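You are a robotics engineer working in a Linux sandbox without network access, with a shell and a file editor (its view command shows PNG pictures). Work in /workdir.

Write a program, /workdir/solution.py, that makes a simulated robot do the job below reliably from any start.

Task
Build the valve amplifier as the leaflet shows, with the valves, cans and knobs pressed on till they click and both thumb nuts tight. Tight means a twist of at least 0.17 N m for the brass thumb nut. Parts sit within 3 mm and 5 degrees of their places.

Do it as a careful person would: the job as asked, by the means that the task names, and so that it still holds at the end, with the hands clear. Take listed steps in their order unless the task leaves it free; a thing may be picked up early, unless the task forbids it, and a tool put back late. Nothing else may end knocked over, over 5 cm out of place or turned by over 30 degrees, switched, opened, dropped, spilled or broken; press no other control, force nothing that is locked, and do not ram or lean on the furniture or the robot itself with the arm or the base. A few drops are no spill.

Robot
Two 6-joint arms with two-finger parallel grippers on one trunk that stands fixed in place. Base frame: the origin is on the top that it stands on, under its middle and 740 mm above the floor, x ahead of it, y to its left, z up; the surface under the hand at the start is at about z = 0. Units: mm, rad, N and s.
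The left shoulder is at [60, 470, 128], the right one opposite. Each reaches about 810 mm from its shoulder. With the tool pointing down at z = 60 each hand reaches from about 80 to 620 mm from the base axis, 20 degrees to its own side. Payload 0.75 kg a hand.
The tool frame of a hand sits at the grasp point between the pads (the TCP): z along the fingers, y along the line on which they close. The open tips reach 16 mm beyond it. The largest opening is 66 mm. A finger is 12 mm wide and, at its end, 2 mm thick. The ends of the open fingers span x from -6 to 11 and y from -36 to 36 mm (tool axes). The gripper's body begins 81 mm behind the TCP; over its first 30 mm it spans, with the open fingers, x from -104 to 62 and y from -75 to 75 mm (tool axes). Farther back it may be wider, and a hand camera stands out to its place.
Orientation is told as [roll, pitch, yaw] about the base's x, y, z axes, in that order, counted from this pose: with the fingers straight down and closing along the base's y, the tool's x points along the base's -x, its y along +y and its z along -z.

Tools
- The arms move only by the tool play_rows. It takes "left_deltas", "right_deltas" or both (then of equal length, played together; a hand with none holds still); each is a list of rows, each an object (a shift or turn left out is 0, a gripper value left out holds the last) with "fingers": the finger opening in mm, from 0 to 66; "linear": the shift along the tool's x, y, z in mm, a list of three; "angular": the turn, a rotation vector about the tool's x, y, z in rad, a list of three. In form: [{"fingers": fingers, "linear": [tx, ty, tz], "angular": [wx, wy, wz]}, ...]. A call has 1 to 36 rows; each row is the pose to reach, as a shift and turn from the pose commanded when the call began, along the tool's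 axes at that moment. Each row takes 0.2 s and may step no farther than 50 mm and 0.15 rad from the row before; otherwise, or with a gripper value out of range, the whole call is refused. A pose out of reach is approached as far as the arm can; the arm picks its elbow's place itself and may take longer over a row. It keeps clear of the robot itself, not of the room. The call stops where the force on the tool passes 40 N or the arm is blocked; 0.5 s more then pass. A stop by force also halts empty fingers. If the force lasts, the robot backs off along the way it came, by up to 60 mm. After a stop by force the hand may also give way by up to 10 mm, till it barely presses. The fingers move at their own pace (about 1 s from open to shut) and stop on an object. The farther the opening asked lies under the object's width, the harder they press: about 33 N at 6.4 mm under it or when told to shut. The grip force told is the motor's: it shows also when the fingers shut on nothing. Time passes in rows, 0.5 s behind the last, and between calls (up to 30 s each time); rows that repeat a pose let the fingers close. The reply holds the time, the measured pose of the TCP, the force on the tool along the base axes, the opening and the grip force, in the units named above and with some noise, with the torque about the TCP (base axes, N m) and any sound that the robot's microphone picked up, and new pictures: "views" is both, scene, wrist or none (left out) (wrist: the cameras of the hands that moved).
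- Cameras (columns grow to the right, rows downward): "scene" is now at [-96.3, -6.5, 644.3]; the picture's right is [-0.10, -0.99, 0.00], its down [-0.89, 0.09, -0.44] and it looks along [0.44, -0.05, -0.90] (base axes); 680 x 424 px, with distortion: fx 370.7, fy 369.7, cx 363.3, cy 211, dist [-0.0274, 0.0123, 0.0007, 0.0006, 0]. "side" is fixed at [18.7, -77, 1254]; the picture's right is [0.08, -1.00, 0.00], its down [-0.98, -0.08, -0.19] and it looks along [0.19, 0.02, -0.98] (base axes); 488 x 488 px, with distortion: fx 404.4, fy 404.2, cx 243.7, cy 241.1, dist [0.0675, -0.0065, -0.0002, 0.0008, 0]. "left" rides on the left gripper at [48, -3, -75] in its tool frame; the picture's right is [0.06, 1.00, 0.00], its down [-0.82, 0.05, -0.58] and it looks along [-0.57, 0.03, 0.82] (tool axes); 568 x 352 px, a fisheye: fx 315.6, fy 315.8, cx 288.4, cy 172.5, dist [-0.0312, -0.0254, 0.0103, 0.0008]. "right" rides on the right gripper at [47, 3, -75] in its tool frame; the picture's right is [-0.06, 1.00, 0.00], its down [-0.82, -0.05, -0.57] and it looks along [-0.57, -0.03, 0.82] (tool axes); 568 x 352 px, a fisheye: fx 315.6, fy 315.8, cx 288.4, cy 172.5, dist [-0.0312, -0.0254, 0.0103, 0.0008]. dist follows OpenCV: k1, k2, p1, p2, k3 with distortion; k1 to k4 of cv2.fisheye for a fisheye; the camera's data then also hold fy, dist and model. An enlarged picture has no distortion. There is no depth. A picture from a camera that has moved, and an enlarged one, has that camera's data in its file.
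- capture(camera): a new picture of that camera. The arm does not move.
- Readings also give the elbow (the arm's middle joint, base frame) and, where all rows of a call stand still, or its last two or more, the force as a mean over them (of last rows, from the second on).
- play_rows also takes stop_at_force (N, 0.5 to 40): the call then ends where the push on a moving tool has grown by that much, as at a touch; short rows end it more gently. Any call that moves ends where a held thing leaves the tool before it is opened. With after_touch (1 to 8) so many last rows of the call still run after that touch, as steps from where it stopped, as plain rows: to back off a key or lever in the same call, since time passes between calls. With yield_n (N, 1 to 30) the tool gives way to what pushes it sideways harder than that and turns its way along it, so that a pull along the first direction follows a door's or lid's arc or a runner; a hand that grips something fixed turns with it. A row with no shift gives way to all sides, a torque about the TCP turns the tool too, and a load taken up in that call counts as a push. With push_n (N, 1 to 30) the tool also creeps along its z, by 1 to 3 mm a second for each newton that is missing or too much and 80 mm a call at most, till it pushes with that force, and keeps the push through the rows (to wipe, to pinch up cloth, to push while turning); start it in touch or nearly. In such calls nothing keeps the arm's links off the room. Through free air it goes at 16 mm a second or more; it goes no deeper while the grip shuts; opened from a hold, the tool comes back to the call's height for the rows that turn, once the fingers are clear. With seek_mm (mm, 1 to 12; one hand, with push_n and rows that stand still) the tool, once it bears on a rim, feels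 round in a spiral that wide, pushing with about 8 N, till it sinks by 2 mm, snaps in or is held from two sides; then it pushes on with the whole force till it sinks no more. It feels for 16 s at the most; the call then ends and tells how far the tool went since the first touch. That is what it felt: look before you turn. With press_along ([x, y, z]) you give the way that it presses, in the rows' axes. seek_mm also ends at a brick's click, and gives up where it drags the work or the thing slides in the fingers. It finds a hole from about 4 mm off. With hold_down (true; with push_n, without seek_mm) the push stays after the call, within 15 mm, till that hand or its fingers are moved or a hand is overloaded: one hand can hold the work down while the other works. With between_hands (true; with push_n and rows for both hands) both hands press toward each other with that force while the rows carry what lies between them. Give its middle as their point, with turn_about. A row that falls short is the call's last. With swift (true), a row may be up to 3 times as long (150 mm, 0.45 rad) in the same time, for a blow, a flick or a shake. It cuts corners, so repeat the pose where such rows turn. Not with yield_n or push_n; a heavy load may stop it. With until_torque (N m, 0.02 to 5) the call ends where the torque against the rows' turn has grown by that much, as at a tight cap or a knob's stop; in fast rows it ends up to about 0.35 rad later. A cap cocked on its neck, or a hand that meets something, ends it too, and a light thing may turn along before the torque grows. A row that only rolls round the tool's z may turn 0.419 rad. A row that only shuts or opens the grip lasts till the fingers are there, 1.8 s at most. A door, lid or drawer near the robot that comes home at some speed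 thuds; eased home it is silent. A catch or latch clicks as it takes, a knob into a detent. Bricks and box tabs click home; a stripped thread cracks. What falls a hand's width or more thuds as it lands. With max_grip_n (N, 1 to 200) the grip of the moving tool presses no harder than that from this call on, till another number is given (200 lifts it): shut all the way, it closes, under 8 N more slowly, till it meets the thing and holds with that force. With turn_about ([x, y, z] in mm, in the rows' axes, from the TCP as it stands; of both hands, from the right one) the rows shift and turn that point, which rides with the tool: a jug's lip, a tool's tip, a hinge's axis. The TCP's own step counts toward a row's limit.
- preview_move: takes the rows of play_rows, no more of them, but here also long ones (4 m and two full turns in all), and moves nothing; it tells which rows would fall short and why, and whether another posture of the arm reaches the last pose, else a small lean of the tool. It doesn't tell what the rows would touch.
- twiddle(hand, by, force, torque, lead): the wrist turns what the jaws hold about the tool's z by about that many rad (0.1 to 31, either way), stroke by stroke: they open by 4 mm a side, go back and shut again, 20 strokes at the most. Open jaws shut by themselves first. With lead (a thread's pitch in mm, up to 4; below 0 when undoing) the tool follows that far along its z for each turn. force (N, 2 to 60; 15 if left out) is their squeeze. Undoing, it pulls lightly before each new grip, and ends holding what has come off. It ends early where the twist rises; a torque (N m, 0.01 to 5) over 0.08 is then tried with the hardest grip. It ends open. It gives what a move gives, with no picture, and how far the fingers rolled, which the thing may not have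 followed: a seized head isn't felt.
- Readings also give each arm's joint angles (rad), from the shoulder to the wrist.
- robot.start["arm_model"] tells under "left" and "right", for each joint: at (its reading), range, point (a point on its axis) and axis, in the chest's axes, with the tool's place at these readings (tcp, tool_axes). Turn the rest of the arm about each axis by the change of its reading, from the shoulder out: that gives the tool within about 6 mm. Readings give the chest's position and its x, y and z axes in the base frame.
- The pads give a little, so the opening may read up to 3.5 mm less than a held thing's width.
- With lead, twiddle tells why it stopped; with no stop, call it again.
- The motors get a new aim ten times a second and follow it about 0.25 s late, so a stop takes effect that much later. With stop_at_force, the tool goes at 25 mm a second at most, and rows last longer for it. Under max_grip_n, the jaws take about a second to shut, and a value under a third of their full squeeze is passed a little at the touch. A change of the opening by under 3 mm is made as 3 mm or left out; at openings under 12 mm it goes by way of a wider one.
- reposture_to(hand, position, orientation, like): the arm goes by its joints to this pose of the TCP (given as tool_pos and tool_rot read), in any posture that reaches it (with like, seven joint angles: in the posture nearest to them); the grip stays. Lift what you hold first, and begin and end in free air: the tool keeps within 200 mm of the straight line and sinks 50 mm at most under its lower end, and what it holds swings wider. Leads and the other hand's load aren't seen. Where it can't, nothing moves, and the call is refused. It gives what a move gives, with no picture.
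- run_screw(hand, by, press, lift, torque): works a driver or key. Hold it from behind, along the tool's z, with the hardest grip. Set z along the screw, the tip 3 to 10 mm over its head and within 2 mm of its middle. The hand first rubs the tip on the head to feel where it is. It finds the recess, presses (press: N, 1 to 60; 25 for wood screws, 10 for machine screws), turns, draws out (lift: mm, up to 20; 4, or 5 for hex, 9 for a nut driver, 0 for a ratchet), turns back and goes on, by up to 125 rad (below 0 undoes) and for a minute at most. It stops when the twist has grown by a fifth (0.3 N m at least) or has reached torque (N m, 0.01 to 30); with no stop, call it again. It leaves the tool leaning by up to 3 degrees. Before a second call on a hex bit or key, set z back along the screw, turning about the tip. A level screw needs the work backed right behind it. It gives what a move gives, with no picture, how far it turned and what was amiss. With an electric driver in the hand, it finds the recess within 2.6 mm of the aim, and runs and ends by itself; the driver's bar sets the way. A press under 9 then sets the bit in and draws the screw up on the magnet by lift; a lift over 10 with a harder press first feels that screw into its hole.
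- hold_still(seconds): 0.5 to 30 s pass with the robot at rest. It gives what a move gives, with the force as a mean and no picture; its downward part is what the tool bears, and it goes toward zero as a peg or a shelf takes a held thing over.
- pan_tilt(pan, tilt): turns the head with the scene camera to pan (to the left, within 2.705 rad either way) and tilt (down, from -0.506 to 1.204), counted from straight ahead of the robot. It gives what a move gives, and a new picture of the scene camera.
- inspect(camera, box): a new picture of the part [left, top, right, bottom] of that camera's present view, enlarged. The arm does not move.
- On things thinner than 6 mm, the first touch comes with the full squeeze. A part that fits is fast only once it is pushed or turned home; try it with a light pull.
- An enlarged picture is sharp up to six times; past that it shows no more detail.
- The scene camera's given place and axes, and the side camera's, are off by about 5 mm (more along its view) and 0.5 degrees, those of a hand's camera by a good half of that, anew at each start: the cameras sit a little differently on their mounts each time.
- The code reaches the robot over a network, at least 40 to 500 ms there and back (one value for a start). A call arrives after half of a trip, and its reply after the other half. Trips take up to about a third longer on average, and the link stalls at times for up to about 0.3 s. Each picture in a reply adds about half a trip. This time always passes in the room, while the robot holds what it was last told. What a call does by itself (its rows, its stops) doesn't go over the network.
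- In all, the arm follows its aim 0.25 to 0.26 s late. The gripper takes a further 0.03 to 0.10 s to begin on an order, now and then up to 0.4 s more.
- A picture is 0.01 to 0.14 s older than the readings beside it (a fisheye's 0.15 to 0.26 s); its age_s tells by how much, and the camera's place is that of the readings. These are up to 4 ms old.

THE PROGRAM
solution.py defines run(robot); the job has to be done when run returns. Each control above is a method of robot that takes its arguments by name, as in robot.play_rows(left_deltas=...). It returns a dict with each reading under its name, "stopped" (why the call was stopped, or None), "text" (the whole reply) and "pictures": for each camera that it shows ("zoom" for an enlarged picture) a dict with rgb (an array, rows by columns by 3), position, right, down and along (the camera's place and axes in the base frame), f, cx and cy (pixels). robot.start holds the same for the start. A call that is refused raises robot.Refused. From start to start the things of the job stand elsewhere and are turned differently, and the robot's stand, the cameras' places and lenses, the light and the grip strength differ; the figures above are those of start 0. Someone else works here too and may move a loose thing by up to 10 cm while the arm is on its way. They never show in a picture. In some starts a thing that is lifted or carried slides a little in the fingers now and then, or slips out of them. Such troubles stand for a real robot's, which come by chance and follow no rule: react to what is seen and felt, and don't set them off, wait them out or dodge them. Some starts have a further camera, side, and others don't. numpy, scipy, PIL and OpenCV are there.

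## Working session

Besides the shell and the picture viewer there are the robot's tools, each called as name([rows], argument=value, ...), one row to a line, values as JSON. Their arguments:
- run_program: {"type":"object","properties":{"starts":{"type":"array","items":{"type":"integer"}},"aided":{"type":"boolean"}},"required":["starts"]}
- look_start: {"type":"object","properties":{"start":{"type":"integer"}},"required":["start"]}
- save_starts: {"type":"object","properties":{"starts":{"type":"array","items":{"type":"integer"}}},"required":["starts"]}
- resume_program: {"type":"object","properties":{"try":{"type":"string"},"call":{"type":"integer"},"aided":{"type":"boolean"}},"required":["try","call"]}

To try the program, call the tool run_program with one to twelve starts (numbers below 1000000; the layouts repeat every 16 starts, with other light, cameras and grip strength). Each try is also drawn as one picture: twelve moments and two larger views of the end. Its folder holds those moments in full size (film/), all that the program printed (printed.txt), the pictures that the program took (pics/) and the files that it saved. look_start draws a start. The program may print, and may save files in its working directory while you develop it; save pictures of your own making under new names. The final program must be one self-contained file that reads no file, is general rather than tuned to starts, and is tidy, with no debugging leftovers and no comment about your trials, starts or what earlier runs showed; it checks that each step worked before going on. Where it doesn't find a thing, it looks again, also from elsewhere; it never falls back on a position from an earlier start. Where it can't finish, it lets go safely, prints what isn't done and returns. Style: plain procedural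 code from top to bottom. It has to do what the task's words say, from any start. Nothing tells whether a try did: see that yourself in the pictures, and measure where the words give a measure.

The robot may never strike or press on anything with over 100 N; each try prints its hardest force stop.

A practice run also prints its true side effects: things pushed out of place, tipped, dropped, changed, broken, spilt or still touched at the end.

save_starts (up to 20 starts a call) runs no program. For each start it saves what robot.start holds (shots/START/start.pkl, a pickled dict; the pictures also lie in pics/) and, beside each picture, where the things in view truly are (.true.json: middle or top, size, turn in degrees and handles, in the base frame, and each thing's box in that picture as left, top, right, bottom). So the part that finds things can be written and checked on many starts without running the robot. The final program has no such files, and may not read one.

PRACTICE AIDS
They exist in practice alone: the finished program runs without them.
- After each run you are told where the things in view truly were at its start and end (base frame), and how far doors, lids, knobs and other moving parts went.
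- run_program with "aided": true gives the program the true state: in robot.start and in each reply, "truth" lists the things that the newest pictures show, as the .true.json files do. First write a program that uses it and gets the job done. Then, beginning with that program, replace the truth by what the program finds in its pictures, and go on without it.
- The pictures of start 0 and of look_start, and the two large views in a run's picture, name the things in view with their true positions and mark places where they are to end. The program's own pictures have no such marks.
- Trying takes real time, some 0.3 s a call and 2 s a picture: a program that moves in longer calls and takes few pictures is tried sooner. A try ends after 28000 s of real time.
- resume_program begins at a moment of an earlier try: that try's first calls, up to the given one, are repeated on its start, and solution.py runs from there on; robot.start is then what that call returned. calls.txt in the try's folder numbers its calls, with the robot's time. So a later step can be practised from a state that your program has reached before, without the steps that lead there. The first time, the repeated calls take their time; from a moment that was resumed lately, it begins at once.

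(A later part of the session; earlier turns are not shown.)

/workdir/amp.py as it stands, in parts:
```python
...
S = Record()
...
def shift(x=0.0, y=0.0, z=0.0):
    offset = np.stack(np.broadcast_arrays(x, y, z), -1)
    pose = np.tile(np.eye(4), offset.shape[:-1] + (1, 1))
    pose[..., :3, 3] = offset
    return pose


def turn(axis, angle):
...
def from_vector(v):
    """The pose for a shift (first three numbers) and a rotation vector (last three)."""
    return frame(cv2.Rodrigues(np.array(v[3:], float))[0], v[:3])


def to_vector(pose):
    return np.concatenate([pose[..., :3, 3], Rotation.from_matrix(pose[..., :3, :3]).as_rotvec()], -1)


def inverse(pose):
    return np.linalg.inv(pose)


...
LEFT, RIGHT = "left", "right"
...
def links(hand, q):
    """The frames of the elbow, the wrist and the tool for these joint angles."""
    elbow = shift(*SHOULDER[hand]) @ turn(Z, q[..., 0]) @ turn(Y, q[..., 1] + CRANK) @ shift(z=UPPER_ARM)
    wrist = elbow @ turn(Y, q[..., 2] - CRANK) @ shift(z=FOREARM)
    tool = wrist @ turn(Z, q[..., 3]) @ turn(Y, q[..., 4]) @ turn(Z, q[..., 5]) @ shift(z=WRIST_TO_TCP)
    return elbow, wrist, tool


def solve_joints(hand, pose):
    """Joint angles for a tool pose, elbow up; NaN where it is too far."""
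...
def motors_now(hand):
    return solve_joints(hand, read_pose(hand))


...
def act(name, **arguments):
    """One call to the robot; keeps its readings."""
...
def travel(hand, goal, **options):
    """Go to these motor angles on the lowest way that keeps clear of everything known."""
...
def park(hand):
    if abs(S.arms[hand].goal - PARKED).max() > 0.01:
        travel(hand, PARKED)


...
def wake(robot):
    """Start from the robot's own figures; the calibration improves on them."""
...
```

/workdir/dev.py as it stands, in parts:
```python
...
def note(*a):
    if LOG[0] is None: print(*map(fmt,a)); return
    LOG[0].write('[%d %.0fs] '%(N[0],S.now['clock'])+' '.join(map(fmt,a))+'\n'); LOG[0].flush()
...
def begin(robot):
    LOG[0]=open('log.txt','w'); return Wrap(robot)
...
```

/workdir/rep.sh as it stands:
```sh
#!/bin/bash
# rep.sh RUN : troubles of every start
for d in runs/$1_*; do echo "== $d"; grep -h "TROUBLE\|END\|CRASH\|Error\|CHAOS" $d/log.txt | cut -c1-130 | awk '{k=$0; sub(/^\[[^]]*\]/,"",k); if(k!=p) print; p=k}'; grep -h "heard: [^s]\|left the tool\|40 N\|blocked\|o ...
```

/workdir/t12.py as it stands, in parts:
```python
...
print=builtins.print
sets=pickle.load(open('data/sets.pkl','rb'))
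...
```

```bash
cd /workdir && cat > t13.py <<'E'
from t12 import *
s=sets[16]
def model(x):
    e=x[:18]*ERROR_SIZES; base=shift(*SHOULDER[s.hand])@from_vector(e[6:12])@inverse(shift(*SHOULDER[s.hand]))
    return base,links(s.hand,s.Q+e[:6])[2],s.mount@from_vector(e[12:])
for use in ([1,3,4,8,11,12,14,16,18,20,22,24],[0,1,2,3,4,8,10,11,12,14,16,18,19,20,21,22,24]):
    def misses(x):
        b,t,m=model(x); v=to_vector(s.P@b@t@m)
        return np.r_[(s.R@v[...,None])[use].ravel()/.15,x]
    r=least_squares(misses,np.zeros(18),max_nfev=20); x=r.x
    print('%.2f'%(.15*np.sqrt((r.fun[:-18]**2).sum()/s.n*27/len(use))),np.degrees(x[:6]*.07),x[6:])
    b,t,m=model(x); true=inverse(b)@inverse(s.P)@inverse(m); rd=links(s.hand,s.Q)[2]
    for i in range(27): print(i,s.Q[i],'pred',(t-rd)[i,:3,3].round(1),'res',(true-t)[i,:3,3].round(1),np.degrees(Rotation.from_matrix(true[i,:3,:3]@t[i,:3,:3].T).as_rotvec()).round(1),'tool z',rd[i,:3,2],'x',rd[i,:3,0]) if len(use)==12 else 0
E
time python3 t13.py
```

```text
0.16 [ 2.15 -0.6  -0.19 -8.61 -1.99 -1.64] [-0.93  1.18 -0.18 -1.64  0.51  0.01 -0.58 -0.68 -0.67 -0.08  0.11  0.1 ]
0 [ 1.86 -0.8   2.16 -0.95  1.29 -2.07] pred [ 4.1  6.3 29.7] res [-1.9 -0.3 -0.9] [ 0.2 -0.4  0.3] tool z [ 0.64  0.59 -0.49] x [0.3  0.39 0.87]
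1 [ 0.71  0.37  1.12  0.15  1.65 -2.01] pred [12.9 -5.   3.8] res [-0.1 -0.   0.3] [ 0. -0.  0.] tool z [-0.1   0.11 -0.99] x [ 0.91 -0.38 -0.14]
2 [ 0.13 -0.26  1.65  0.43  1.78 -1.2 ] pred [  7.4 -16.1  -6.1] res [ 1.6 -0.1 -0. ] [0.2 0.1 0.1] tool z [-0.1   0.4  -0.91] x [-0.18 -0.91 -0.38]
3 [ 0.9   0.44  1.01 -0.05  1.89 -0.93] pred [13.7 -1.8  7.8] res [0.  0.1 0.4] [-0.1 -0.1 -0.1] tool z [-0.09 -0.18 -0.98] x [ 0.25 -0.96  0.15]
4 [1.05 0.09 1.53 0.05 1.42 0.96] pred [15.8 -0.8  6.9] res [ 0.2  0.2 -0.1] [-0.   0.1  0. ] tool z [ 0.    0.11 -0.99] x [-1.   -0.08 -0.01]
5 [ 0.24 -0.5   2.13  0.99  1.24  1.47] pred [  1.1  -9.1 -17.1] res [ 1.4 -0.6  0.7] [0.5 0.  0.3] tool z [ 0.09  0.84 -0.54] x [-0.18  0.55  0.82]
6 [ 0.02 -0.13  1.86  1.09  1.55  1.59] pred [ -4.1  -4.8 -21.8] res [ 0.1 -1.2 -1. ] [0.5 0.3 0.2] tool z [-0.07  0.88 -0.46] x [0.14 0.47 0.87]
7 [ 1.41 -1.02  2.28 -0.12  1.07  1.7 ] pred [17.4  0.3 13.5] res [-1.4  1.7  1.8] [ 0.9 -0.2  0.6] tool z [ 0.22  0.69 -0.69] x [-0.96  0.28 -0.02]
8 [1.07 0.6  0.77 0.04 1.92 1.72] pred [12.1  1.   6.1] res [-0.1 -0.1  0.4] [ 0.1  0.  -0.1] tool z [-0.1  -0.1  -0.99] x [-0.8   0.6   0.02]
9 [ 0.6  -0.83  2.19  0.21  1.   -2.11] pred [ 11.6 -11.    5.8] res [1.4 1.6 1.9] [ 0.9 -0.6  0.3] tool z [ 0.48  0.54 -0.69] x [ 0.84 -0.51  0.18]
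10 [ 1.82 -0.87  2.19 -0.81  1.35 -2.06] pred [ 9.2  6.7 27.6] res [-1.7 -0.  -0.6] [ 0.2 -0.4  0.3] tool z [ 0.59  0.54 -0.6 ] x [0.45 0.39 0.8 ]
11 [ 0.96  0.44  0.96 -0.08  1.79 -2.04] pred [13.3 -1.  10.2] res [-0.5  0.3 -0. ] [-0.  -0.2 -0. ] tool z [ 0.03 -0.09 -1.  ] x [ 0.99 -0.16  0.05]
12 [ 0.63  0.35  1.16  0.32  1.66 -2.02] pred [11.3 -6.3 -1.6] res [0.1 0.2 0.5] [-0.1 -0.   0.1] tool z [-0.22  0.23 -0.95] x [ 0.86 -0.41 -0.3 ]
13 [-0.33 -0.21  1.97  1.12  2.    0.22] pred [ -6.7  -2.2 -23.2] res [ 1.  -1.9 -0.2] [0.5 0.3 0.3] tool z [-0.2   0.93 -0.31] x [-0.84 -0.    0.54]
14 [0.97 0.11 1.49 0.2  1.5  0.95] pred [15.3 -3.4  1.9] res [ 0.5  0.2 -0.1] [-0.1  0.2  0. ] tool z [-0.14  0.15 -0.98] x [-0.99 -0.02  0.14]
15 [ 1.19 -1.01  2.25  0.17  1.16  1.53] pred [20.  -3.8  5.9] res [-0.4  2.7  2.8] [ 1.3 -0.3  0.6] tool z [ 0.11  0.68 -0.73] x [-0.95  0.29  0.13]
16 [0.98 0.64 0.71 0.21 2.   1.71] pred [10.8  0.5  1.1] res [ 0.5 -0.1  0.1] [ 0.   0.1 -0.1] tool z [-0.27 -0.07 -0.96] x [-0.76  0.62  0.17]
17 [ 0.02 -0.37  2.03  1.01  1.23  2.87] pred [ -1.8  -7.3 -17.1] res [ 0.8 -0.6  0.2] [0.5 0.  0.2] tool z [ 0.27  0.8  -0.53] x [ 0.94 -0.11  0.32]
18 [ 0.71  0.39  1.14  0.32  1.59 -2.68] pred [11.3 -4.9 -1. ] res [-0.  -0.1  0.3] [ 0. -0.  0.] tool z [-0.19  0.25 -0.95] x [ 0.96  0.27 -0.12]
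19 [ 1.87 -0.85  2.21 -0.85  1.37 -2.04] pred [ 7.9  8.2 28.1] res [-1.8 -0.2 -0.6] [ 0.2 -0.4  0.3] tool z [ 0.6   0.53 -0.59] x [0.41 0.43 0.8 ]
20 [ 0.74  0.31  1.29  0.22  1.61 -1.62] pred [13.2 -5.6  1.1] res [0. 0. 0.] [-0. -0.  0.] tool z [-0.19  0.12 -0.97] x [ 0.69 -0.69 -0.22]
21 [ 0.02 -0.25  1.65  0.6   1.82 -1.22] pred [  4.8 -14.5 -11. ] res [ 1.4 -0.6  0.3] [0.2 0.2 0.1] tool z [-0.12  0.55 -0.83] x [-0.23 -0.83 -0.51]
22 [ 1.06 -0.1   1.77 -0.03  1.36  0.15] pred [17.5 -0.4  8.8] res [ 0.1  0.3 -0.1] [-0.  0.  0.] tool z [ 0.08  0.08 -0.99] x [-0.6  -0.79 -0.11]
23 [-0.1  -0.05  1.84  1.25  1.66  1.56] pred [ -7.3   1.1 -24.6] res [ 0.5 -1.2 -0.3] [0.5 0.3 0.3] tool z [-0.06  0.96 -0.28] x [0.22 0.29 0.93]
24 [0.99 0.64 0.71 0.19 2.   1.71] pred [10.9  0.6  1.7] res [ 0.6 -0.2 -0. ] [ 0.   0.1 -0. ] tool z [-0.26 -0.08 -0.96] x [-0.77  0.62  0.15]
25 [ 0.98 -1.13  2.43  0.32  0.84  2.12] pred [13.4 -6.1  4.4] res [-3.6  4.7  7. ] [ 2.5 -0.7  2.7] tool z [ 0.27  0.82 -0.51] x [-0.46  0.57  0.68]
26 [ 0.01 -0.36  2.04  1.01  1.24  2.87] pred [ -2.1  -7.3 -17.4] res [ 0.7 -1.  -0.2] [0.5 0.  0.1] tool z [ 0.27  0.8  -0.53] x [ 0.95 -0.11  0.3 ]
0.22 [ 2.36 -0.25 -0.03 -8.64 -2.25 -1.44] [-0.87  1.04  0.18 -1.26  0.14  0.01 -0.63 -0.87 -0.5  -0.29  0.32  0.25]
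real	0m1.464s
user	0m1.018s
sys	0m0.129s
```

```bash
cd /workdir && cat > t13.py <<'E'
from t12 import *
for s in (sets[16],sets[15],sets[12],sets[7],sets[4],sets[8]):
  Rd=links(s.hand,s.Q)[2]
  for mode in('pre-shift','tool-shift','both'):
    def misses(x):
        e=x[:18]*ERROR_SIZES; base=shift(*SHOULDER[s.hand])@from_vector(e[6:12])@inverse(shift(*SHOULDER[s.hand]))
        b=shift(*x[18:21]*10*(mode!='tool-shift')); t=shift(*x[21:]*10*(mode!='pre-shift'))
        v=to_vector(s.P@base@inverse(b)@links(s.hand,solve_joints(s.hand,b@Rd@t)+e[:6])[2]@inverse(t)@s.mount@from_vector(e[12:]))
        return np.r_[(s.R@v[...,None]).ravel()/.15,x]
    r=least_squares(misses,np.zeros(24),max_nfev=30); x=r.x
    print(s.name,mode,'%.2f'%(.15*np.sqrt((r.fun[:-24]**2).sum()/s.n)),np.degrees(x[:6]*.07),x[6:])
E
time python3 t13.py
```

```text
start10r pre-shift 1.03 [ 2.2  -0.07  0.34 -8.68 -1.65 -1.59] [-0.66  1.36 -0.55 -0.53 -0.35  0.01  0.02 -0.01 -1.24  0.54 -0.98 -0.72 -1.57  1.72  0.31  0.    0.    0.  ]
start10r tool-shift 1.80 [ 2.27  0.51 -0.25 -9.08 -2.31 -1.07] [-1.06  1.06  0.33 -0.28 -0.24  0.01 -0.3  -1.45 -0.24 -1.57 -0.83 -0.55 -0.   -0.   -0.    0.56 -1.18  1.71]
start10r both 0.91 [ 2.29  0.15  0.25 -8.8  -1.75 -1.41] [-0.68  1.29 -0.38 -0.33 -0.36 -0.02 -0.01 -0.32 -1.13 -0.1  -0.87 -0.63 -1.2   1.61  0.22  0.08 -0.4   0.34]
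_start7l pre-shift 0.09 [-0.81 -0.18 -0.35  5.84  2.13  0.44] [-0.31 -0.89 -0.38  0.72  0.29 -0.    0.91 -0.18  0.85 -0.75 -0.71 -0.58  1.03  0.38  0.09  0.    0.    0.  ]
_start7l tool-shift 0.15 [-0.99  0.26 -0.32  5.83  2.18  0.13] [-0.15 -0.87 -0.42  0.44 -0.38 -0.    0.9   0.09  0.39 -0.73 -0.78 -0.62  0.    0.   -0.    0.31  0.05  0.17]
_start7l both 0.08 [-0.86 -0.14 -0.42  5.77  2.14  0.38] [-0.26 -0.87 -0.39  0.86  0.18 -0.    0.96 -0.07  0.71 -0.68 -0.83 -0.66  0.93  0.25 -0.2   0.15  0.02 -0.36]
_start6r pre-shift 0.12 [ 0.5   0.2   0.11 -0.82  1.54  0.71] [ 1.17  0.1   0.07 -0.05 -0.39  0.    0.17 -0.91 -0.12 -0.64  0.19  0.13  1.1   1.87 -2.2   0.    0.    0.  ]
_start6r tool-shift 0.15 [ 0.52  0.18  0.12 -0.83  1.58  0.72] [ 1.16  0.09  0.05 -0.04 -0.44  0.    0.17 -0.9  -0.04 -0.53  0.19  0.12  0.   -0.    0.   -0.52  0.35  1.09]
_start6r both 0.10 [ 0.51  0.19  0.09 -0.81  1.53  0.7 ] [ 1.18  0.1   0.07 -0.09 -0.35  0.01  0.21 -0.87 -0.13 -0.57  0.15  0.1   1.53  2.1  -2.65  0.31  0.17 -0.98]
_start3l pre-shift 0.13 [-1.02  0.34  0.03  3.54 -1.49 -1.05] [ 0.94 -0.37 -0.18  0.57 -1.28 -0.   -0.33  1.16 -2.25  0.06 -0.01  0.   -1.53 -0.02 -0.01  0.    0.    0.  ]
_start3l tool-shift 0.18 [-0.72  0.47 -0.11  3.73 -1.59 -0.67] [ 0.6  -0.44  0.1   0.26 -0.54 -0.   -0.34  1.11 -2.    0.11  0.33  0.25  0.   -0.    0.   -0.18  0.22  1.21]
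_start3l both 0.13 [-1.    0.36  0.04  3.6  -1.5  -1.03] [ 0.92 -0.39 -0.2   0.47 -1.21 -0.   -0.31  1.16 -2.27  0.06 -0.02 -0.01 -1.52  0.15  0.28 -0.15 -0.02  0.4 ]
_start2r pre-shift 0.14 [ 0.29 -0.51  0.53  0.   -1.89 -0.04] [-0.12 -0.25  0.07 -0.26  0.16 -0.   -0.25 -0.18  0.99  0.67 -0.21 -0.12 -0.66 -0.84  0.08  0.    0.    0.  ]
_start2r tool-shift 0.14 [ 0.29 -0.58  0.58 -0.   -1.89 -0.05] [-0.13 -0.27  0.08 -0.28  0.21  0.   -0.22 -0.15  1.05  0.75 -0.23 -0.14 -0.    0.    0.    0.39 -0.28 -1.15]
_start2r both 0.09 [ 0.2  -0.26  0.34 -0.05 -1.98 -0.19] [-0.14 -0.11  0.09 -0.24  0.27  0.   -0.39 -0.01  0.58  0.79 -0.1  -0.02 -4.44 -4.79  3.85 -2.33 -0.11  6.1 ]
_start4r pre-shift 0.18 [ 0.24 -0.22  0.69 -0.54  0.92 -0.26] [ 0.71 -0.22  0.27 -0.37 -0.35  0.    0.69 -1.16 -2.02 -0.68 -1.39 -1.05  0.52 -0.29  2.69  0.    0.    0.  ]
_start4r tool-shift 0.18 [ 0.22 -0.16  0.64 -0.5   0.95 -0.21] [ 0.72 -0.21  0.22 -0.42 -0.34  0.    0.72 -1.04 -2.13 -0.58 -1.42 -1.06  0.    0.   -0.    0.04 -0.34  0.64]
_start4r both 0.17 [ 0.25 -0.24  0.75 -0.57  0.92 -0.28] [ 0.71 -0.21  0.29 -0.34 -0.34 -0.    0.71 -1.19 -2.02 -0.79 -1.44 -1.07  0.05 -0.8   4.86 -0.34 -0.36  0.72]
real	0m6.044s
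user	0m5.440s
sys	0m0.155s
```

```bash
cd /workdir && cat > solution.py <<'E'
import sys,os; sys.path.insert(0,'/workdir'); os.environ['OPENBLAS_NUM_THREADS']='1'
import amp
from dev import *; from amp import *
import dev
def run(robot):
    wake(begin(robot))
    for h in (LEFT,RIGHT): park(h)
    for q in ([1.41,-1.02,2.28,-0.12,1.07,1.7],[0.98,-1.13,2.43,0.32,0.84,2.12],[0.6,-0.83,2.19,0.21,1.,-2.11],[0.02,-0.13,1.86,1.09,1.55,1.59],[0.9,0.44,1.01,-0.05,1.89,-0.93]):
        travel(RIGHT,np.array(q))
        for _ in range(2):
            note(np.array(q),np.array(S.now['right_joint angles']),motors_now(RIGHT),S.now['right_elbow'],links(RIGHT,motors_now(RIGHT))[0][:3,3]); act('hold_still',seconds=1)
    for h in (LEFT,RIGHT): park(h)
E
echo
```

```text
(no output)
```

run_program(starts=[10])

```text
start 10: the program ran to its end; ended at 58 s after 21 calls; force stops 0; side effects: none; picture: runs/030_start10/film.png
truly, at the start (base frame, mm): amplifier chassis middle [313.0, -98.0, 57.0], turned -86.0 degrees; valve guard middle [479.0, -99.0, 19.0], turned -89.0 degrees; output transformer middle [437.0, -341.0, 25.0], turned -37.0 degrees; valve shield middle [262.0, -471.0, 33.0], turned -174.0 degrees; guard spacer middle [192.0, -429.0, 26.0], turned -23.0 degrees; output transformer middle [301.0, -380.0, 25.0], turned 147.0 degrees; valve shield middle [587.0, -457.0, 33.0], turned -104.0 degrees; guard spacer middle [165.0, -347.0, 26.0], turned -48.0 degrees; rectifier valve middle [401.0, 332.0, 16.0], turned 44.0 degrees; capacitor can middle [232.0, 292.0, 15.0], turned 53.0 degrees; capacitor can middle [496.0, 277.0, 15.0], turned -89.0 degrees; input valve middle [593.0, 235.0, 15.0], turned 164.0 degrees; input valve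 middle [439.0, 195.0, 42.0], turned 78.0 degrees; power valve middle [497.0, 136.0, 15.0], turned 118.0 degrees; power valve middle [210.0, 163.0, 15.0], turned -119.0 degrees; brass thumb nut middle [96.0, -311.0, 7.0], turned 158.0 degrees
truly, at the end (base frame, mm): amplifier chassis middle [313.0, -98.0, 57.0], turned -86.0 degrees; valve guard middle [479.0, -99.0, 19.0], turned -89.0 degrees; output transformer middle [437.0, -341.0, 25.0], turned -37.0 degrees; valve shield middle [262.0, -471.0, 33.0], turned -174.0 degrees; guard spacer middle [192.0, -429.0, 26.0], turned -23.0 degrees; output transformer middle [301.0, -380.0, 25.0], turned 147.0 degrees; valve shield middle [587.0, -457.0, 33.0], turned -104.0 degrees; guard spacer middle [165.0, -347.0, 26.0], turned -48.0 degrees; rectifier valve middle [401.0, 332.0, 16.0], turned 44.0 degrees; capacitor can middle [232.0, 292.0, 15.0], turned 53.0 degrees; capacitor can middle [496.0, 277.0, 15.0], turned -89.0 degrees; input valve middle [593.0, 235.0, 15.0], turned 164.0 degrees; input valve middle [439.0, 195.0, 42.0], turned 78.0 degrees; power valve middle [497.0, 136.0, 15.0], turned 118.0 degrees; power valve middle [210.0, 163.0, 15.0], turned -119.0 degrees; brass thumb nut middle [96.0, -311.0, 7.0], turned 158.0 degrees
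```

```bash
cd /workdir && grep -v travel runs/030_start10/log.txt
```

```text
[5 12s] [ 1.41 -1.02  2.28 -0.12  1.07  1.7 ] [ 1.4  -1.03  0.    2.27 -0.11  1.08  1.69] [ 1.4  -1.04  2.27 -0.11  1.08  1.69] [21.0, -694.1, 332.1] [  21.33 -694.25  332.49]
[6 14s] [ 1.41 -1.02  2.28 -0.12  1.07  1.7 ] [ 1.4  -1.03  0.    2.28 -0.11  1.08  1.69] [ 1.4  -1.04  2.28 -0.11  1.08  1.69] [21.0, -694.1, 332.1] [  21.63 -694.49  332.29]
[8 18s] [ 0.98 -1.13  2.43  0.32  0.84  2.12] [ 0.98 -1.15  0.    2.43  0.32  0.84  2.13] [ 0.99 -1.15  2.43  0.31  0.84  2.14] [-77.9, -678.2, 305.0] [ -77.26 -678.17  305.26]
[9 20s] [ 0.98 -1.13  2.43  0.32  0.84  2.12] [ 0.98 -1.15  0.    2.43  0.32  0.84  2.13] [ 0.98 -1.15  2.43  0.32  0.84  2.13] [-77.9, -678.2, 305.0] [ -78.69 -677.1   305.4 ]
[11 29s] [ 0.6  -0.83  2.19  0.21  1.   -2.11] [ 0.59 -0.84  0.    2.19  0.21  1.   -2.12] [ 0.59 -0.84  2.19  0.21  1.01 -2.12] [-91.0, -572.2, 373.0] [ -91.6  -571.83  373.45]
[12 30s] [ 0.6  -0.83  2.19  0.21  1.   -2.11] [ 0.59 -0.84  0.    2.19  0.21  1.   -2.12] [ 0.59 -0.84  2.19  0.21  1.01 -2.12] [-91.0, -572.2, 373.0] [ -91.58 -571.71  373.52]
[15 41s] [ 0.02 -0.13  1.86  1.09  1.55  1.59] [ 0.02 -0.13  0.    1.86  1.09  1.55  1.59] [ 0.02 -0.13  1.86  1.09  1.55  1.59] [81.0, -469.9, 432.9] [  80.75 -469.61  433.24]
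[16 43s] [ 0.02 -0.13  1.86  1.09  1.55  1.59] [ 0.02 -0.13  0.    1.86  1.09  1.55  1.59] [ 0.02 -0.13  1.86  1.09  1.56  1.59] [81.0, -469.9, 432.9] [  80.9  -469.61  433.23]
[18 51s] [ 0.9   0.44  1.01 -0.05  1.89 -0.93] [ 0.9   0.45  0.    1.01 -0.05  1.89 -0.93] [ 0.9   0.44  1.01 -0.05  1.89 -0.93] [173.1, -327.0, 372.9] [ 173.23 -326.67  373.43]
[19 52s] [ 0.9   0.44  1.01 -0.05  1.89 -0.93] [ 0.9   0.45  0.    1.   -0.05  1.89 -0.93] [ 0.9   0.44  1.01 -0.05  1.89 -0.93] [173.1, -326.0, 373.0] [ 173.38 -326.45  373.23]
```

```bash
cd /workdir && cat > t14.py <<'E'
from t12 import *
def jac(hand,q):
    e,w,t=links(hand,q); sh=shift(*SHOULDER[hand])@turn(Z,q[:,0]); w4=w@turn(Z,q[:,3]); 
    ax=[sh[:,:3,2],sh[:,:3,1],e[:,:3,1],w[:,:3,2],w4[:,:3,1],t[:,:3,2]]; pt=[sh[:,:3,3]]*2+[e[:,:3,3]]+[w[:,:3,3]]*3
    return t,np.stack([np.cross(a,t[:,:3,3]-p) for a,p in zip(ax,pt)],-1),np.stack(ax,-1)
def mk(T,p,r):
    T=T.copy(); T[:,:3,3]+=p; T[:,:3,:3]=Rotation.from_rotvec(r).as_matrix()@T[:,:3,:3]; return T
for s in (sets[16],sets[15],sets[12],sets[7],sets[4],sets[8]):
  Rd=links(s.hand,s.Q)[2]
  for mode in('exact','exact+b','lin','lin+b','lin+b+scale'):
    def misses(x):
        e=x[:18]*ERROR_SIZES; base=shift(*SHOULDER[s.hand])@from_vector(e[6:12])@inverse(shift(*SHOULDER[s.hand])); m=s.mount@from_vector(e[12:])
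        q=solve_joints(s.hand,inverse(base)@inverse(s.P)@inverse(m))
        T,Jp,Jr=jac(s.hand,q)
        T=links(s.hand,q-e[:6])[2] if 'exact' in mode else mk(T,-Jp@e[:6]*(1+.3*x[21]*('scale' in mode)),-Jr@e[:6])
        if '+b' in mode: T=shift(*x[18:21]*10)@T
        v=to_vector(inverse(T@m)@Rd@m)
        return np.r_[(s.R@v[...,None]).ravel()/.15,x]
    r=least_squares(misses,np.zeros(22),max_nfev=30); x=r.x
    print(s.name,mode.ljust(12),'%.2f'%(.15*np.sqrt((r.fun[:-22]**2).sum()/s.n)),np.degrees(x[:6]*.07),x[6:])
E
time python3 t14.py
```

```text
start10r exact        1.41 [  4.29  -0.49   0.18  -8.55  -1.5  -38.75] [  0.77   0.42  -1.72   0.26   0.21  -0.09  10.79   2.99   1.08   0.13 -78.26 110.88   0.     0.     0.     0.  ]
start10r exact+b      1.05 [  2.31   0.22   0.1   -8.76  -1.54 -22.34] [  0.77  -0.48  -1.11  -1.1   -0.24  -0.06   6.21   1.13  -0.66   0.86 -43.26  58.61   1.42  -1.87  -0.6    0.  ]
start10r lin          1.48 [-2.08 -0.27  0.38 -8.55 -1.93 -5.74] [  0.74   0.57  -2.1    1.28   0.13 109.41   1.96  -0.35  -0.49   0.4  -11.7   15.97   0.     0.     0.     0.  ]
start10r lin+b        1.07 [-2.62  0.46  0.19 -8.74 -1.81 -2.52] [ 1.19 -0.08 -2.47 -0.45 -1.05 88.17  0.59 -0.02 -1.36  0.51 -3.7   2.46  1.74 -1.58 -0.84  0.  ]
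start10r lin+b+scale  1.07 [-2.65  0.46  0.19 -8.76 -1.8  -2.35] [ 1.19 -0.08 -2.33 -0.45 -1.03 88.3   0.54 -0.02 -1.38  0.49 -3.36  1.98  1.73 -1.58 -0.77 -0.02]
_start7l exact        0.15 [-0.43  0.06 -0.29  5.81  2.1   0.96] [-0.68 -1.09 -0.39  0.5   0.07 -0.    0.63  0.06  0.61 -0.59  0.5  -0.95  0.    0.    0.    0.  ]
_start7l exact+b      0.09 [-0.87 -0.19 -0.36  5.83  2.13  0.43] [-1.21 -1.34 -0.51  0.75  0.18 -0.    0.86 -0.16  0.88 -0.68 -0.56 -0.88 -0.95 -0.49 -0.04  0.  ]
_start7l lin          0.23 [-0.24  0.68 -0.48  5.88  2.1   0.74] [-0.97 -1.24  0.    0.3  -0.32  0.76  0.71  0.27  0.42 -0.2  -0.14  0.71  0.    0.    0.    0.  ]
_start7l lin+b        0.09 [-0.78 -0.16 -0.24  5.79  1.97  1.7 ] [-1.66 -0.94  1.31  0.82 -0.03 -2.39  0.56 -0.2   1.15 -0.38  1.95 -4.61 -1.45 -0.14  0.8   0.  ]
_start7l lin+b+scale  0.09 [-0.77 -0.2  -0.22  5.84  1.97  1.49] [-1.74 -0.95  1.49  0.76  0.06 -2.18  0.6  -0.26  1.24 -0.44  1.56 -3.94 -1.5  -0.16  0.9  -0.09]
_start6r exact        0.22 [ 0.09  0.18 -0.01 -0.79  1.64  0.53] [ 0.87  0.28 -0.08 -0.22 -0.55 -0.01  0.24 -0.75 -0.16 -0.21 -0.02 -0.77  0.    0.    0.    0.  ]
_start6r exact+b      0.12 [ 0.51  0.2   0.11 -0.82  1.55  0.72] [ 0.09 -1.53  4.16 -0.07 -0.4   0.01  0.17 -0.89 -0.12 -0.6   0.19  0.14 -1.08 -1.63  2.05  0.  ]
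_start6r lin          0.21 [ 0.51  0.16 -0.   -0.82  1.62 -4.38] [ 0.89  0.27 -0.1  -0.26 -0.57 -6.64  1.66 -0.63 -0.1  -0.09 -9.91 13.37  0.    0.    0.    0.  ]
_start6r lin+b        0.11 [ 0.59  0.19  0.11 -0.81  1.55 -0.38] [ 0.04 -1.65  4.44 -0.1  -0.38 -1.57  0.5  -0.89 -0.1  -0.59 -2.    3.24 -1.12 -1.75  2.19  0.  ]
_start6r lin+b+scale  0.10 [-0.04  0.27  0.02 -0.75  1.53  0.05] [ 0.03 -1.94  2.13 -0.08 -0.36  8.45  0.38 -0.71 -0.21 -0.34 -1.08  1.65 -1.11 -2.14  1.    0.74]
_start3l exact        0.22 [-1.37  0.59 -0.14  3.63 -1.55 -1.6 ] [ 1.18 -0.13  0.01  0.39 -1.29 -0.01 -0.24  1.26 -2.04  0.38 -0.89  0.8   0.    0.    0.    0.  ]
_start3l exact+b      0.13 [-1.08  0.41  0.01  3.55 -1.48 -1.57] [ 2.57 -0.42 -0.25  0.5  -1.42 -0.01 -0.16  1.19 -2.35  0.06 -1.06  1.22  1.58 -0.07 -0.01  0.  ]
_start3l lin          0.18 [-1.11  0.52 -0.07  3.62 -1.55  1.04] [ 1.   -0.23 -0.06  0.36 -1.21 -0.91 -0.93  1.17 -1.93  0.28  4.22 -6.18  0.    0.    0.    0.  ]
_start3l lin+b        0.14 [-0.92  0.46  0.01  3.58 -1.49  0.41] [ 2.19 -0.78 -0.87  0.39 -1.44 -1.98 -0.72  1.1  -2.23 -0.02  2.93 -4.34  1.25 -0.41 -0.32  0.  ]
_start3l lin+b+scale  0.14 [-0.97  0.49  0.03  3.5  -1.45  0.06] [ 2.23 -0.84 -1.17  0.42 -1.67 -1.98 -0.64  1.13 -2.26  0.02  2.23 -3.51  1.25 -0.52 -0.5   0.28]
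_start2r exact        0.16 [ 0.39 -0.61  0.54  0.01 -1.9   0.33] [-0.05 -0.31  0.11 -0.38  0.34  0.   -0.36 -0.15  1.02  0.77  0.5  -0.88  0.    0.    0.    0.  ]
_start2r exact+b      0.14 [ 0.21 -0.5   0.53  0.   -1.88  0.03] [ 0.47  0.6  -0.02 -0.24  0.22  0.   -0.27 -0.18  0.98  0.66 -0.01 -0.66  0.63  0.82 -0.06  0.  ]
_start2r lin          0.16 [ 0.24 -0.59  0.53 -0.02 -1.89  2.15] [-0.06 -0.3   0.11 -0.37  0.32  2.32 -0.85 -0.13  1.05  0.8   4.15 -6.13  0.    0.    0.    0.  ]
_start2r lin+b        0.14 [ 0.28 -0.5   0.52 -0.01 -1.88  0.8 ] [ 0.48  0.64 -0.27 -0.25  0.21 -1.03 -0.47 -0.19  1.01  0.66  1.51 -2.8   0.64  0.86 -0.18  0.  ]
_start2r lin+b+scale  0.14 [ 0.49 -0.5   0.54 -0.02 -1.86  0.87] [ 0.52  0.58 -0.32 -0.21  0.15 -4.09 -0.48 -0.24  1.06  0.62  1.61 -2.87  0.65  0.84 -0.2   0.21]
_start4r exact        0.19 [ 0.17 -0.24  0.66 -0.5   0.93 -0.27] [ 0.7  -0.2   0.14 -0.42 -0.36  0.01  0.78 -1.02 -2.16 -0.57 -1.54 -1.11  0.    0.    0.    0.  ]
_start4r exact+b      0.17 [ 0.22 -0.21  0.68 -0.53  0.92 -0.25] [ 0.32 -0.11 -3.8  -0.39 -0.36 -0.    0.72 -1.12 -2.05 -0.65 -1.43 -1.09 -0.39  0.11 -2.03  0.  ]
_start4r lin          0.18 [ 0.08 -0.24  0.65 -0.52  0.93 -2.73] [ 0.69 -0.2   0.13 -0.43 -0.38  1.44  1.55 -0.99 -2.12 -0.54 -6.47  5.87  0.    0.    0.    0.  ]
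_start4r lin+b        0.16 [ 0.31 -0.2   0.67 -0.55  0.91 -2.9 ] [ 0.25 -0.14 -4.06 -0.4  -0.38 -1.2   1.54 -1.1  -2.   -0.63 -6.75  6.5  -0.47  0.09 -2.15  0.  ]
_start4r lin+b+scale  0.16 [ 0.31 -0.2   0.67 -0.55  0.91 -2.9 ] [ 0.25 -0.14 -4.03 -0.4  -0.38 -1.2   1.54 -1.1  -2.   -0.62 -6.75  6.5  -0.47  0.09 -2.14  0.  ]
real	0m14.893s
user	0m14.305s
sys	0m0.155s
```

```bash
cd /workdir && ./rep.sh 029 160 | grep -v "^== .*start10" | head -70; for s in 9 11; do echo; grep -h "lowered\|pushed\|seat \|=====" runs/029_start$s/log.txt | cut -c1-150 | sed 's/  */ /g' | head -70; done
```

```text
[34 58s] TROUBLE the right arm could not be calibrated 
[94 164s] END 0 real 123.85 cpu 25.37
== runs/029_start11
[156 357s] TROUBLE the rectifier valve slipped out of the left hand 
[229 558s] TROUBLE the rectifier valve does not go into its seat 
[598 1391s] TROUBLE the input valve does not go into its seat 
[796 1845s] TROUBLE the guard spacer does not go into its seat 
[864 2014s] TROUBLE need at least one array to concatenate CRASH and, part, None if in_the_way else seat)
ValueError: need at least one array to concatenate
[882 2062s] TROUBLE need at least one array to concatenate CRASH 0, in find_again
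ValueError: need at least one array to concatenate
[900 2110s] TROUBLE need at least one array to concatenate CRASH 0, in find_again
ValueError: need at least one array to concatenate
[918 2157s] TROUBLE need at least one array to concatenate CRASH 0, in find_again
ValueError: need at least one array to concatenate
[936 2204s] TROUBLE need at least one array to concatenate CRASH 0, in find_again
ValueError: need at least one array to concatenate
[954 2251s] TROUBLE need at least one array to concatenate CRASH 0, in find_again
ValueError: need at least one array to concatenate
[972 2296s] TROUBLE need at least one array to concatenate CRASH 0, in find_again
ValueError: need at least one array to concatenate
[990 2345s] TROUBLE need at least one array to concatenate CRASH 0, in find_again
ValueError: need at least one array to concatenate
[1008 2392s] TROUBLE need at least one array to concatenate CRASH 0, in find_again
ValueError: need at least one array to concatenate
[1026 2443s] TROUBLE need at least one array to concatenate CRASH 0, in find_again
ValueError: need at least one array to concatenate
[1029 2457s] END 13 real 1842.33 cpu 633.29
156  {'left': 5} t=356.9 stopped in row 5 (left hand): the held thing left the tool; the commanded p 
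== runs/029_start8
[780 1571s] TROUBLE need at least one array to concatenate CRASH and, part, None if in_the_way else seat)
ValueError: need at least one array to concatenate
[798 1615s] TROUBLE need at least one array to concatenate CRASH 0, in find_again
ValueError: need at least one array to concatenate
[816 1657s] TROUBLE need at least one array to concatenate CRASH 0, in find_again
ValueError: need at least one array to concatenate
[834 1700s] TROUBLE need at least one array to concatenate CRASH 0, in find_again
ValueError: need at least one array to concatenate
[852 1740s] TROUBLE need at least one array to concatenate CRASH 0, in find_again
ValueError: need at least one array to concatenate
[870 1781s] TROUBLE need at least one array to concatenate CRASH 0, in find_again
ValueError: need at least one array to concatenate
[888 1823s] TROUBLE need at least one array to concatenate CRASH 0, in find_again
ValueError: need at least one array to concatenate
[906 1866s] TROUBLE need at least one array to concatenate CRASH 0, in find_again
ValueError: need at least one array to concatenate
[924 1908s] TROUBLE need at least one array to concatenate CRASH 0, in find_again
ValueError: need at least one array to concatenate
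[942 1950s] TROUBLE need at least one array to concatenate CRASH 0, in find_again
ValueError: need at least one array to concatenate
[945 1963s] END 13 real 1589.21 cpu 570.58
== runs/029_start9
[101 208s] TROUBLE the output transformer does not sit fast in its place 
[219 492s] TROUBLE the fingers met something before they were round the rectifier valve 
[401 951s] TROUBLE the rectifier valve does not go into its seat 
[984 2159s] TROUBLE need at least one array to concatenate CRASH and, part, None if in_the_way else seat)
ValueError: need at least one array to concatenate
[1002 2205s] TROUBLE need at least one array to concatenate CRASH 0, in find_again
ValueError: need at least one array to concatenate
[1020 2249s] TROUBLE need at least one array to concatenate CRASH 0, in find_again
ValueError: need at least one array to concatenate
[1038 2294s] TROUBLE need at least one array to concatenate CRASH 0, in find_again
ValueError: need at least one array to concatenate
[1056 2337s] TROUBLE need at least one array to concatenate CRASH 0, in find_again
ValueError: need at least one array to concatenate
[1074 2379s] TROUBLE need at least one array to concatenate CRASH 0, in find_again
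ValueError: need at least one array to concatenate
[1092 2419s] TROUBLE need at least one array to concatenate CRASH 0, in find_again
ValueError: need at least one array to concatenate
[1110 2460s] TROUBLE need at least one array to concatenate CRASH 0, in find_again

[62 101s] ===== 0 output transformer
[89 180s] lowered [ 0.77 -2.97 8.05] stopped in row 2 ( [1.3, 1.5, 0.9]
[90 183s] pushed [] [ 0.08 -2.94 8.26] None [-1.0, 1.1, 5.8] 45.60 0
[91 192s] pushed ['seek_mm'] [-1.35 1.8 0.64] stopped in row 8 ( [0.8, 0.2, 6.6] 45.60 0
[101 208s] seat output transformer [-1.41 2.74 -0.05] [ 0. -0.02 1. ] -0.01
[101 208s] seat output transformer [-1.41 2.74 -0.05] [ 0. -0.02 1. ] -0.01
[152 351s] lowered [-1.52 1.13 1.61] stopped in row 3 ( [0.0, 1.6, -6.9]
[153 353s] pushed [] [-1.64 0.67 0.09] None [-0.9, 0.0, -5.2] 51.60 0
[163 370s] seat output transformer [-0.18 0.48 0.33] [-0.01 -0. 1. ] 0.00
[163 370s] seat output transformer [-0.18 0.48 0.33] [-0.01 -0. 1. ] 0.00
[163 370s] ===== 1 output transformer
[190 425s] lowered [ 0.79 0.65 -0.22] stopped in row 3 ( [2.8, 4.4, 5.0]
[191 427s] pushed [] [ 0.79 0.65 -0.22] None [2.3, 3.5, 4.0] 51.60 0
[201 442s] seat output transformer [0.54 0.53 0.18] [-0.01 -0. 1. ] 0.00
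[201 442s] seat output transformer [0.54 0.53 0.18] [-0.01 -0. 1. ] 0.00
[201 442s] ===== 2 rectifier valve
[398 945s] lowered [ 4.08 -0.71 11.38] stopped in row 2 ( [-2.1, -1.8, -2.0]
[399 947s] pushed [] [ 7.04 1.09 11.55] None [0.0, -1.1, 3.7] 29.00 0
[401 951s] TROUBLE the rectifier valve does not go into its seat 
[412 972s] lowered [2.02 0.99 0.9 ] stopped in row 3 ( [-0.4, -1.3, 2.0]
[413 974s] pushed [] [2.04 1.84 0.85] None [-0.6, -1.3, 4.9] 29.00 0
[426 996s] seat rectifier valve [ 0.22 -0.09 0.31] [-0. -0. 1.] -0.87
[426 996s] seat rectifier valve [ 0.22 -0.09 0.31] [-0. -0. 1.] -0.87
[426 996s] ===== 3 capacitor can
[476 1105s] lowered [0.01 0.18 0.82] stopped in row 3 ( [-1.1, -1.4, 6.9]
[477 1107s] pushed [] [-0.24 -0.24 0.72] None [-0.7, -0.4, 8.1] 28.60 0
[490 1130s] seat capacitor can [-0.02 0.17 0.67] [-0. -0. 1.] -1.00
[490 1130s] seat capacitor can [-0.02 0.17 0.67] [-0. -0. 1.] -1.00
[490 1130s] ===== 4 capacitor can
[542 1242s] lowered [-0.71 -0.38 0.98] stopped in row 3 ( [-1.0, -2.1, 3.6]
[543 1244s] pushed [] [-1.09 -1.27 0.58] None [-0.8, -1.3, 6.7] 28.30 0
[556 1266s] seat capacitor can [-0.45 -0.43 0.06] [0. 0. 1.] -1.00
[556 1266s] seat capacitor can [-0.45 -0.43 0.06] [0. 0. 1.] -1.00
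[556 1266s] ===== 5 power valve
[609 1387s] lowered [ 0.69 1.31 -0.02] stopped in row 3 ( [1.1, -0.5, 5.4]
[610 1389s] pushed [] [ 0.13 1.54 -0.01] None [-0.2, -0.8, 5.6] 28.30 0
[623 1411s] seat power valve [-0.13 0.01 0.25] [-0. -0. 1.] -1.00
[623 1411s] seat power valve [-0.13 0.01 0.25] [-0. -0. 1.] -1.00
[623 1411s] ===== 6 power valve
[675 1532s] lowered [1. 0. 0.12] None [-0.2, 0.2, 10.4]
[676 1534s] pushed [] [1.23 0.19 0.11] None [-0.5, 0.0, 9.6] 28.10 0
[689 1556s] seat power valve [-0.21 -0.16 0.03] [ 0. -0. 1.] -0.98
[689 1556s] seat power valve [-0.21 -0.16 0.03] [ 0. -0. 1.] -0.98
[689 1556s] ===== 7 input valve
[742 1673s] lowered [-0.35 0.68 0.42] None [-0.2, 1.1, 8.0]
[743 1675s] pushed [] [-0.44 0.71 0.42] None [-0.5, 0.0, 8.2] 26.60 0
[756 1698s] seat input valve [-0.53 -0.37 1.16] [0. 0. 1.] 0.94
[756 1698s] seat input valve [-0.53 -0.37 1.16] [0. 0. 1.] 0.94
[756 1698s] ===== 8 input valve
[812 1822s] lowered [0.1 0.7 0.89] None [0.6, 0.7, 3.5]
[813 1824s] pushed [] [-0.2 0.59 0.58] None [-0.2, -0.6, 8.7] 26.40 0
[826 1845s] seat input valve [-0.33 -0.67 0.73] [-0. 0.01 1. ] -1.00
[826 1845s] seat input valve [-0.33 -0.67 0.73] [-0. 0.01 1. ] -1.00
[826 1845s] ===== 9 valve shield
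[851 1895s] lowered [ 0.51 -4.29 14.49] stopped in row 7 ( [-1.7, -2.2, -1.5]
[852 1897s] pushed [] [ 2.81 -3.95 13.68] None [0.2, -0.8, 2.8] 38.20 0
[853 1904s] pushed ['seek_mm'] [ 0.31 -0.78 -0.29] stopped in row 8 ( [0.4, 0.1, 6.0] 38.20 0
[863 1921s] seat valve shield [0.43 0.66 0.18] [-0. -0. 1.] -0.94
[863 1921s] seat valve shield [0.43 0.66 0.18] [-0. -0. 1.] -0.94
[863 1921s] ===== 10 valve shield
[889 1973s] lowered [ 2.1 0.1 12.88] stopped in row 7 ( [-1.3, -2.6, -1.3]
[890 1976s] pushed [] [ 2.92 3.42 11.78] None [-1.4, -1.4, 5.3] 38.40 0
[891 1982s] pushed ['seek_mm'] [ 1.43 1.28 -2.5 ] stopped in row 8 ( [-1.3, -1.3, 0.5] 38.20 0
[901 1998s] seat valve shield [ 0.85 -0.66 0.06] [-0. -0.01 1. ] -1.00
[901 1998s] seat valve shield [ 0.85 -0.66 0.06] [-0. -0.01 1. ] -1.00
[901 1998s] ===== 11 guard spacer
[928 2049s] lowered [ 0.57 -0.81 -0.14] stopped in row 8 ( [-0.8, 0.0, -1.1]
[929 2051s] pushed [] [ 0.71 -0.54 -0.22] None [0.5, 0.2, 2.0] 17.50 0
[939 2069s] seat guard spacer [-0.66 -0.23 0.46] [-0. 0. 1.] -1.00
[939 2069s] seat guard spacer [-0.66 -0.23 0.46] [-0. 0. 1.] -1.00

[62 117s] ===== 0 output transformer
[87 202s] lowered [-1.04 0.23 1.87] None [0.5, 0.8, -1.2]
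[88 205s] pushed [] [-1.93 0.58 0.05] None [-0.3, -1.5, 2.2] 45.50 0
[98 222s] seat output transformer [-1.5 0.41 0.13] [ 0. -0. 1.] -0.00
[98 222s] seat output transformer [-1.5 0.41 0.13] [ 0. -0. 1.] -0.00
[98 222s] ===== 1 output transformer
[124 280s] lowered [ 1.72 -1.92 8.04] stopped in row 3 ( [1.4, 0.0, 3.3]
[125 282s] pushed [] [ 1.72 -1.82 8.04] None [-1.1, -0.6, -1.7] 51.80 0
[126 292s] pushed ['seek_mm'] [-1.94 -0.12 -0.09] stopped in row 8 ( [1.5, 0.5, 7.9] 51.80 0
[136 310s] seat output transformer [ 1.88 -0.29 0.27] [0. 0.01 1. ] -0.00
[136 310s] seat output transformer [ 1.88 -0.29 0.27] [0. 0.01 1. ] -0.00
[136 310s] ===== 2 rectifier valve
[223 522s] lowered [ 1.85 -0.75 15.08] stopped in row 2 ( [-3.9, -4.5, -1.8]
[224 524s] pushed [] [-1.07 -0.76 12.85] None [-1.7, -2.8, 2.8] 29.00 0
[225 542s] pushed ['seek_mm'] [ 0.4 -2.71 11.35] None [-4.7, -4.2, 4.6] 29.00 0
[226 548s] pushed ['rolls'] [-1.42 2.15 10.75] None [-0.1, -0.1, 6.4] 29.00 0
[227 554s] pushed ['seek_mm'] [-1.94 -6.99 0.22] stopped in row 8 ( [2.7, 3.0, 8.2] 29.00 0
[229 558s] TROUBLE the rectifier valve does not go into its seat 
[241 581s] lowered [0.15 0.52 1.05] stopped in row 3 ( [-0.8, -3.4, -1.4]
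[242 584s] pushed [] [-0.79 0.64 0.84] None [-2.9, -2.6, 5.9] 29.00 0
[255 608s] seat rectifier valve [0.12 0.09 0.33] [ 0. -0. 1.] -0.77
[255 608s] seat rectifier valve [0.12 0.09 0.33] [ 0. -0. 1.] -0.77
[255 608s] ===== 3 capacitor can
[306 724s] lowered [-0.41 -0.43 0.92] None [1.0, 0.7, 5.8]
[307 727s] pushed [] [-0.5 -0.39 0.82] None [0.5, 0.4, 7.5] 28.40 0
[319 748s] seat capacitor can [-0.15 0.31 0.37] [ 0.01 -0. 1. ] -0.94
[319 748s] seat capacitor can [-0.15 0.31 0.37] [ 0.01 -0. 1. ] -0.94
[319 748s] ===== 4 capacitor can
[396 915s] lowered [0.07 0.37 0.98] stopped in row 3 ( [-0.3, -0.9, 4.5]
[397 917s] pushed [] [0.6 0.7 0.77] None [-0.3, 0.2, 7.0] 28.40 0
[410 942s] seat capacitor can [-0.11 -0.02 0.11] [0. 0. 1.] 0.98
[410 942s] seat capacitor can [-0.11 -0.02 0.11] [0. 0. 1.] 0.98
[410 942s] ===== 5 power valve
[463 1065s] lowered [ 0.84 -0.21 1.33] None [1.6, -0.3, 6.1]
[464 1068s] pushed [] [ 0.75 -0.32 1.23] None [0.0, -2.3, 7.4] 28.40 0
[477 1092s] seat power valve [0.11 0.36 0.15] [-0. -0. 1.] -0.98
[477 1092s] seat power valve [0.11 0.36 0.15] [-0. -0. 1.] -0.98
[477 1092s] ===== 6 power valve
[526 1206s] lowered [-0.08 -0.36 1.16] stopped in row 3 ( [0.3, -0.7, 5.7]
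[527 1208s] pushed [] [-0.62 -0.21 1.05] None [-0.8, -0.6, 6.6] 28.10 0
[541 1236s] seat power valve [-0.22 0.06 -0.03] [-0. -0. 1.] -0.77
[541 1236s] seat power valve [-0.22 0.06 -0.03] [-0. -0. 1.] -0.77
[541 1236s] ===== 7 input valve
[594 1371s] lowered [ 3.98 -0.89 13.82] stopped in row 2 ( [-2.8, -4.3, -1.8]
[595 1373s] pushed [] [ 2.42 -1.66 12.01] None [-1.5, -2.2, 7.9] 26.70 0
[596 1387s] pushed ['seek_mm'] [ 8.16 -6.24 1.47] stopped in row 8 ( [-0.1, -1.1, -1.1] 26.70 0
[598 1391s] TROUBLE the input valve does not go into its seat 
[607 1412s] lowered [-0.7 0.61 1.31] None [-1.2, -0.1, 10.2]
[608 1414s] pushed [] [-0.79 0.64 1.31] None [-0.5, -1.0, 8.5] 26.70 0
[621 1442s] seat input valve [-0.38 -0.2 0.18] [0. 0.01 1. ] 0.17
[621 1442s] seat input valve [-0.38 -0.2 0.18] [0. 0.01 1. ] 0.17
[621 1442s] ===== 8 input valve
[675 1577s] lowered [-0.32 0.38 1. ] stopped in row 3 ( [-1.5, -0.9, 4.1]
[676 1579s] pushed [] [-1. -0.1 0.89] None [-2.3, -2.5, 6.1] 26.10 0
[689 1604s] seat input valve [0.78 0.38 0.58] [-0.01 -0.01 1. ] -0.77
[689 1604s] seat input valve [0.78 0.38 0.58] [-0.01 -0.01 1. ] -0.77
[689 1604s] ===== 9 valve shield
[714 1665s] lowered [0.58 0.91 0.22] stopped in row 8 ( [-0.7, -3.1, -1.7]
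[715 1668s] pushed [] [0.94 1.18 0.01] None [-0.8, -1.5, 5.2] 38.60 0
[725 1686s] seat valve shield [-0.66 0.52 -0.05] [-0. -0. 1.] 0.98
[725 1686s] seat valve shield [-0.66 0.52 -0.05] [-0. -0. 1.] 0.98
[725 1686s] ===== 10 valve shield
[752 1750s] lowered [0.52 0.36 0.06] stopped in row 8 ( [-0.4, -1.0, -0.3]
[753 1752s] pushed [] [ 1.06 0.05 -0.05] None [-1.9, -1.7, 5.4] 38.60 0
[763 1772s] seat valve shield [-0.43 0.43 0.49] [-0. 0. 1.] 1.00
[763 1772s] seat valve shield [-0.43 0.43 0.49] [-0. 0. 1.] 1.00
[763 1772s] ===== 11 guard spacer
[793 1838s] lowered [ 3.71 -2.29 70.27] stopped in row 2 ( [-2.3, 3.7, -1.9]
[794 1841s] pushed [] [ 3.99 -6.44 67.54] None [1.5, -2.0, 8.8] 17.50 0
[796 1845s] TROUBLE the guard spacer does not go into its seat 
```

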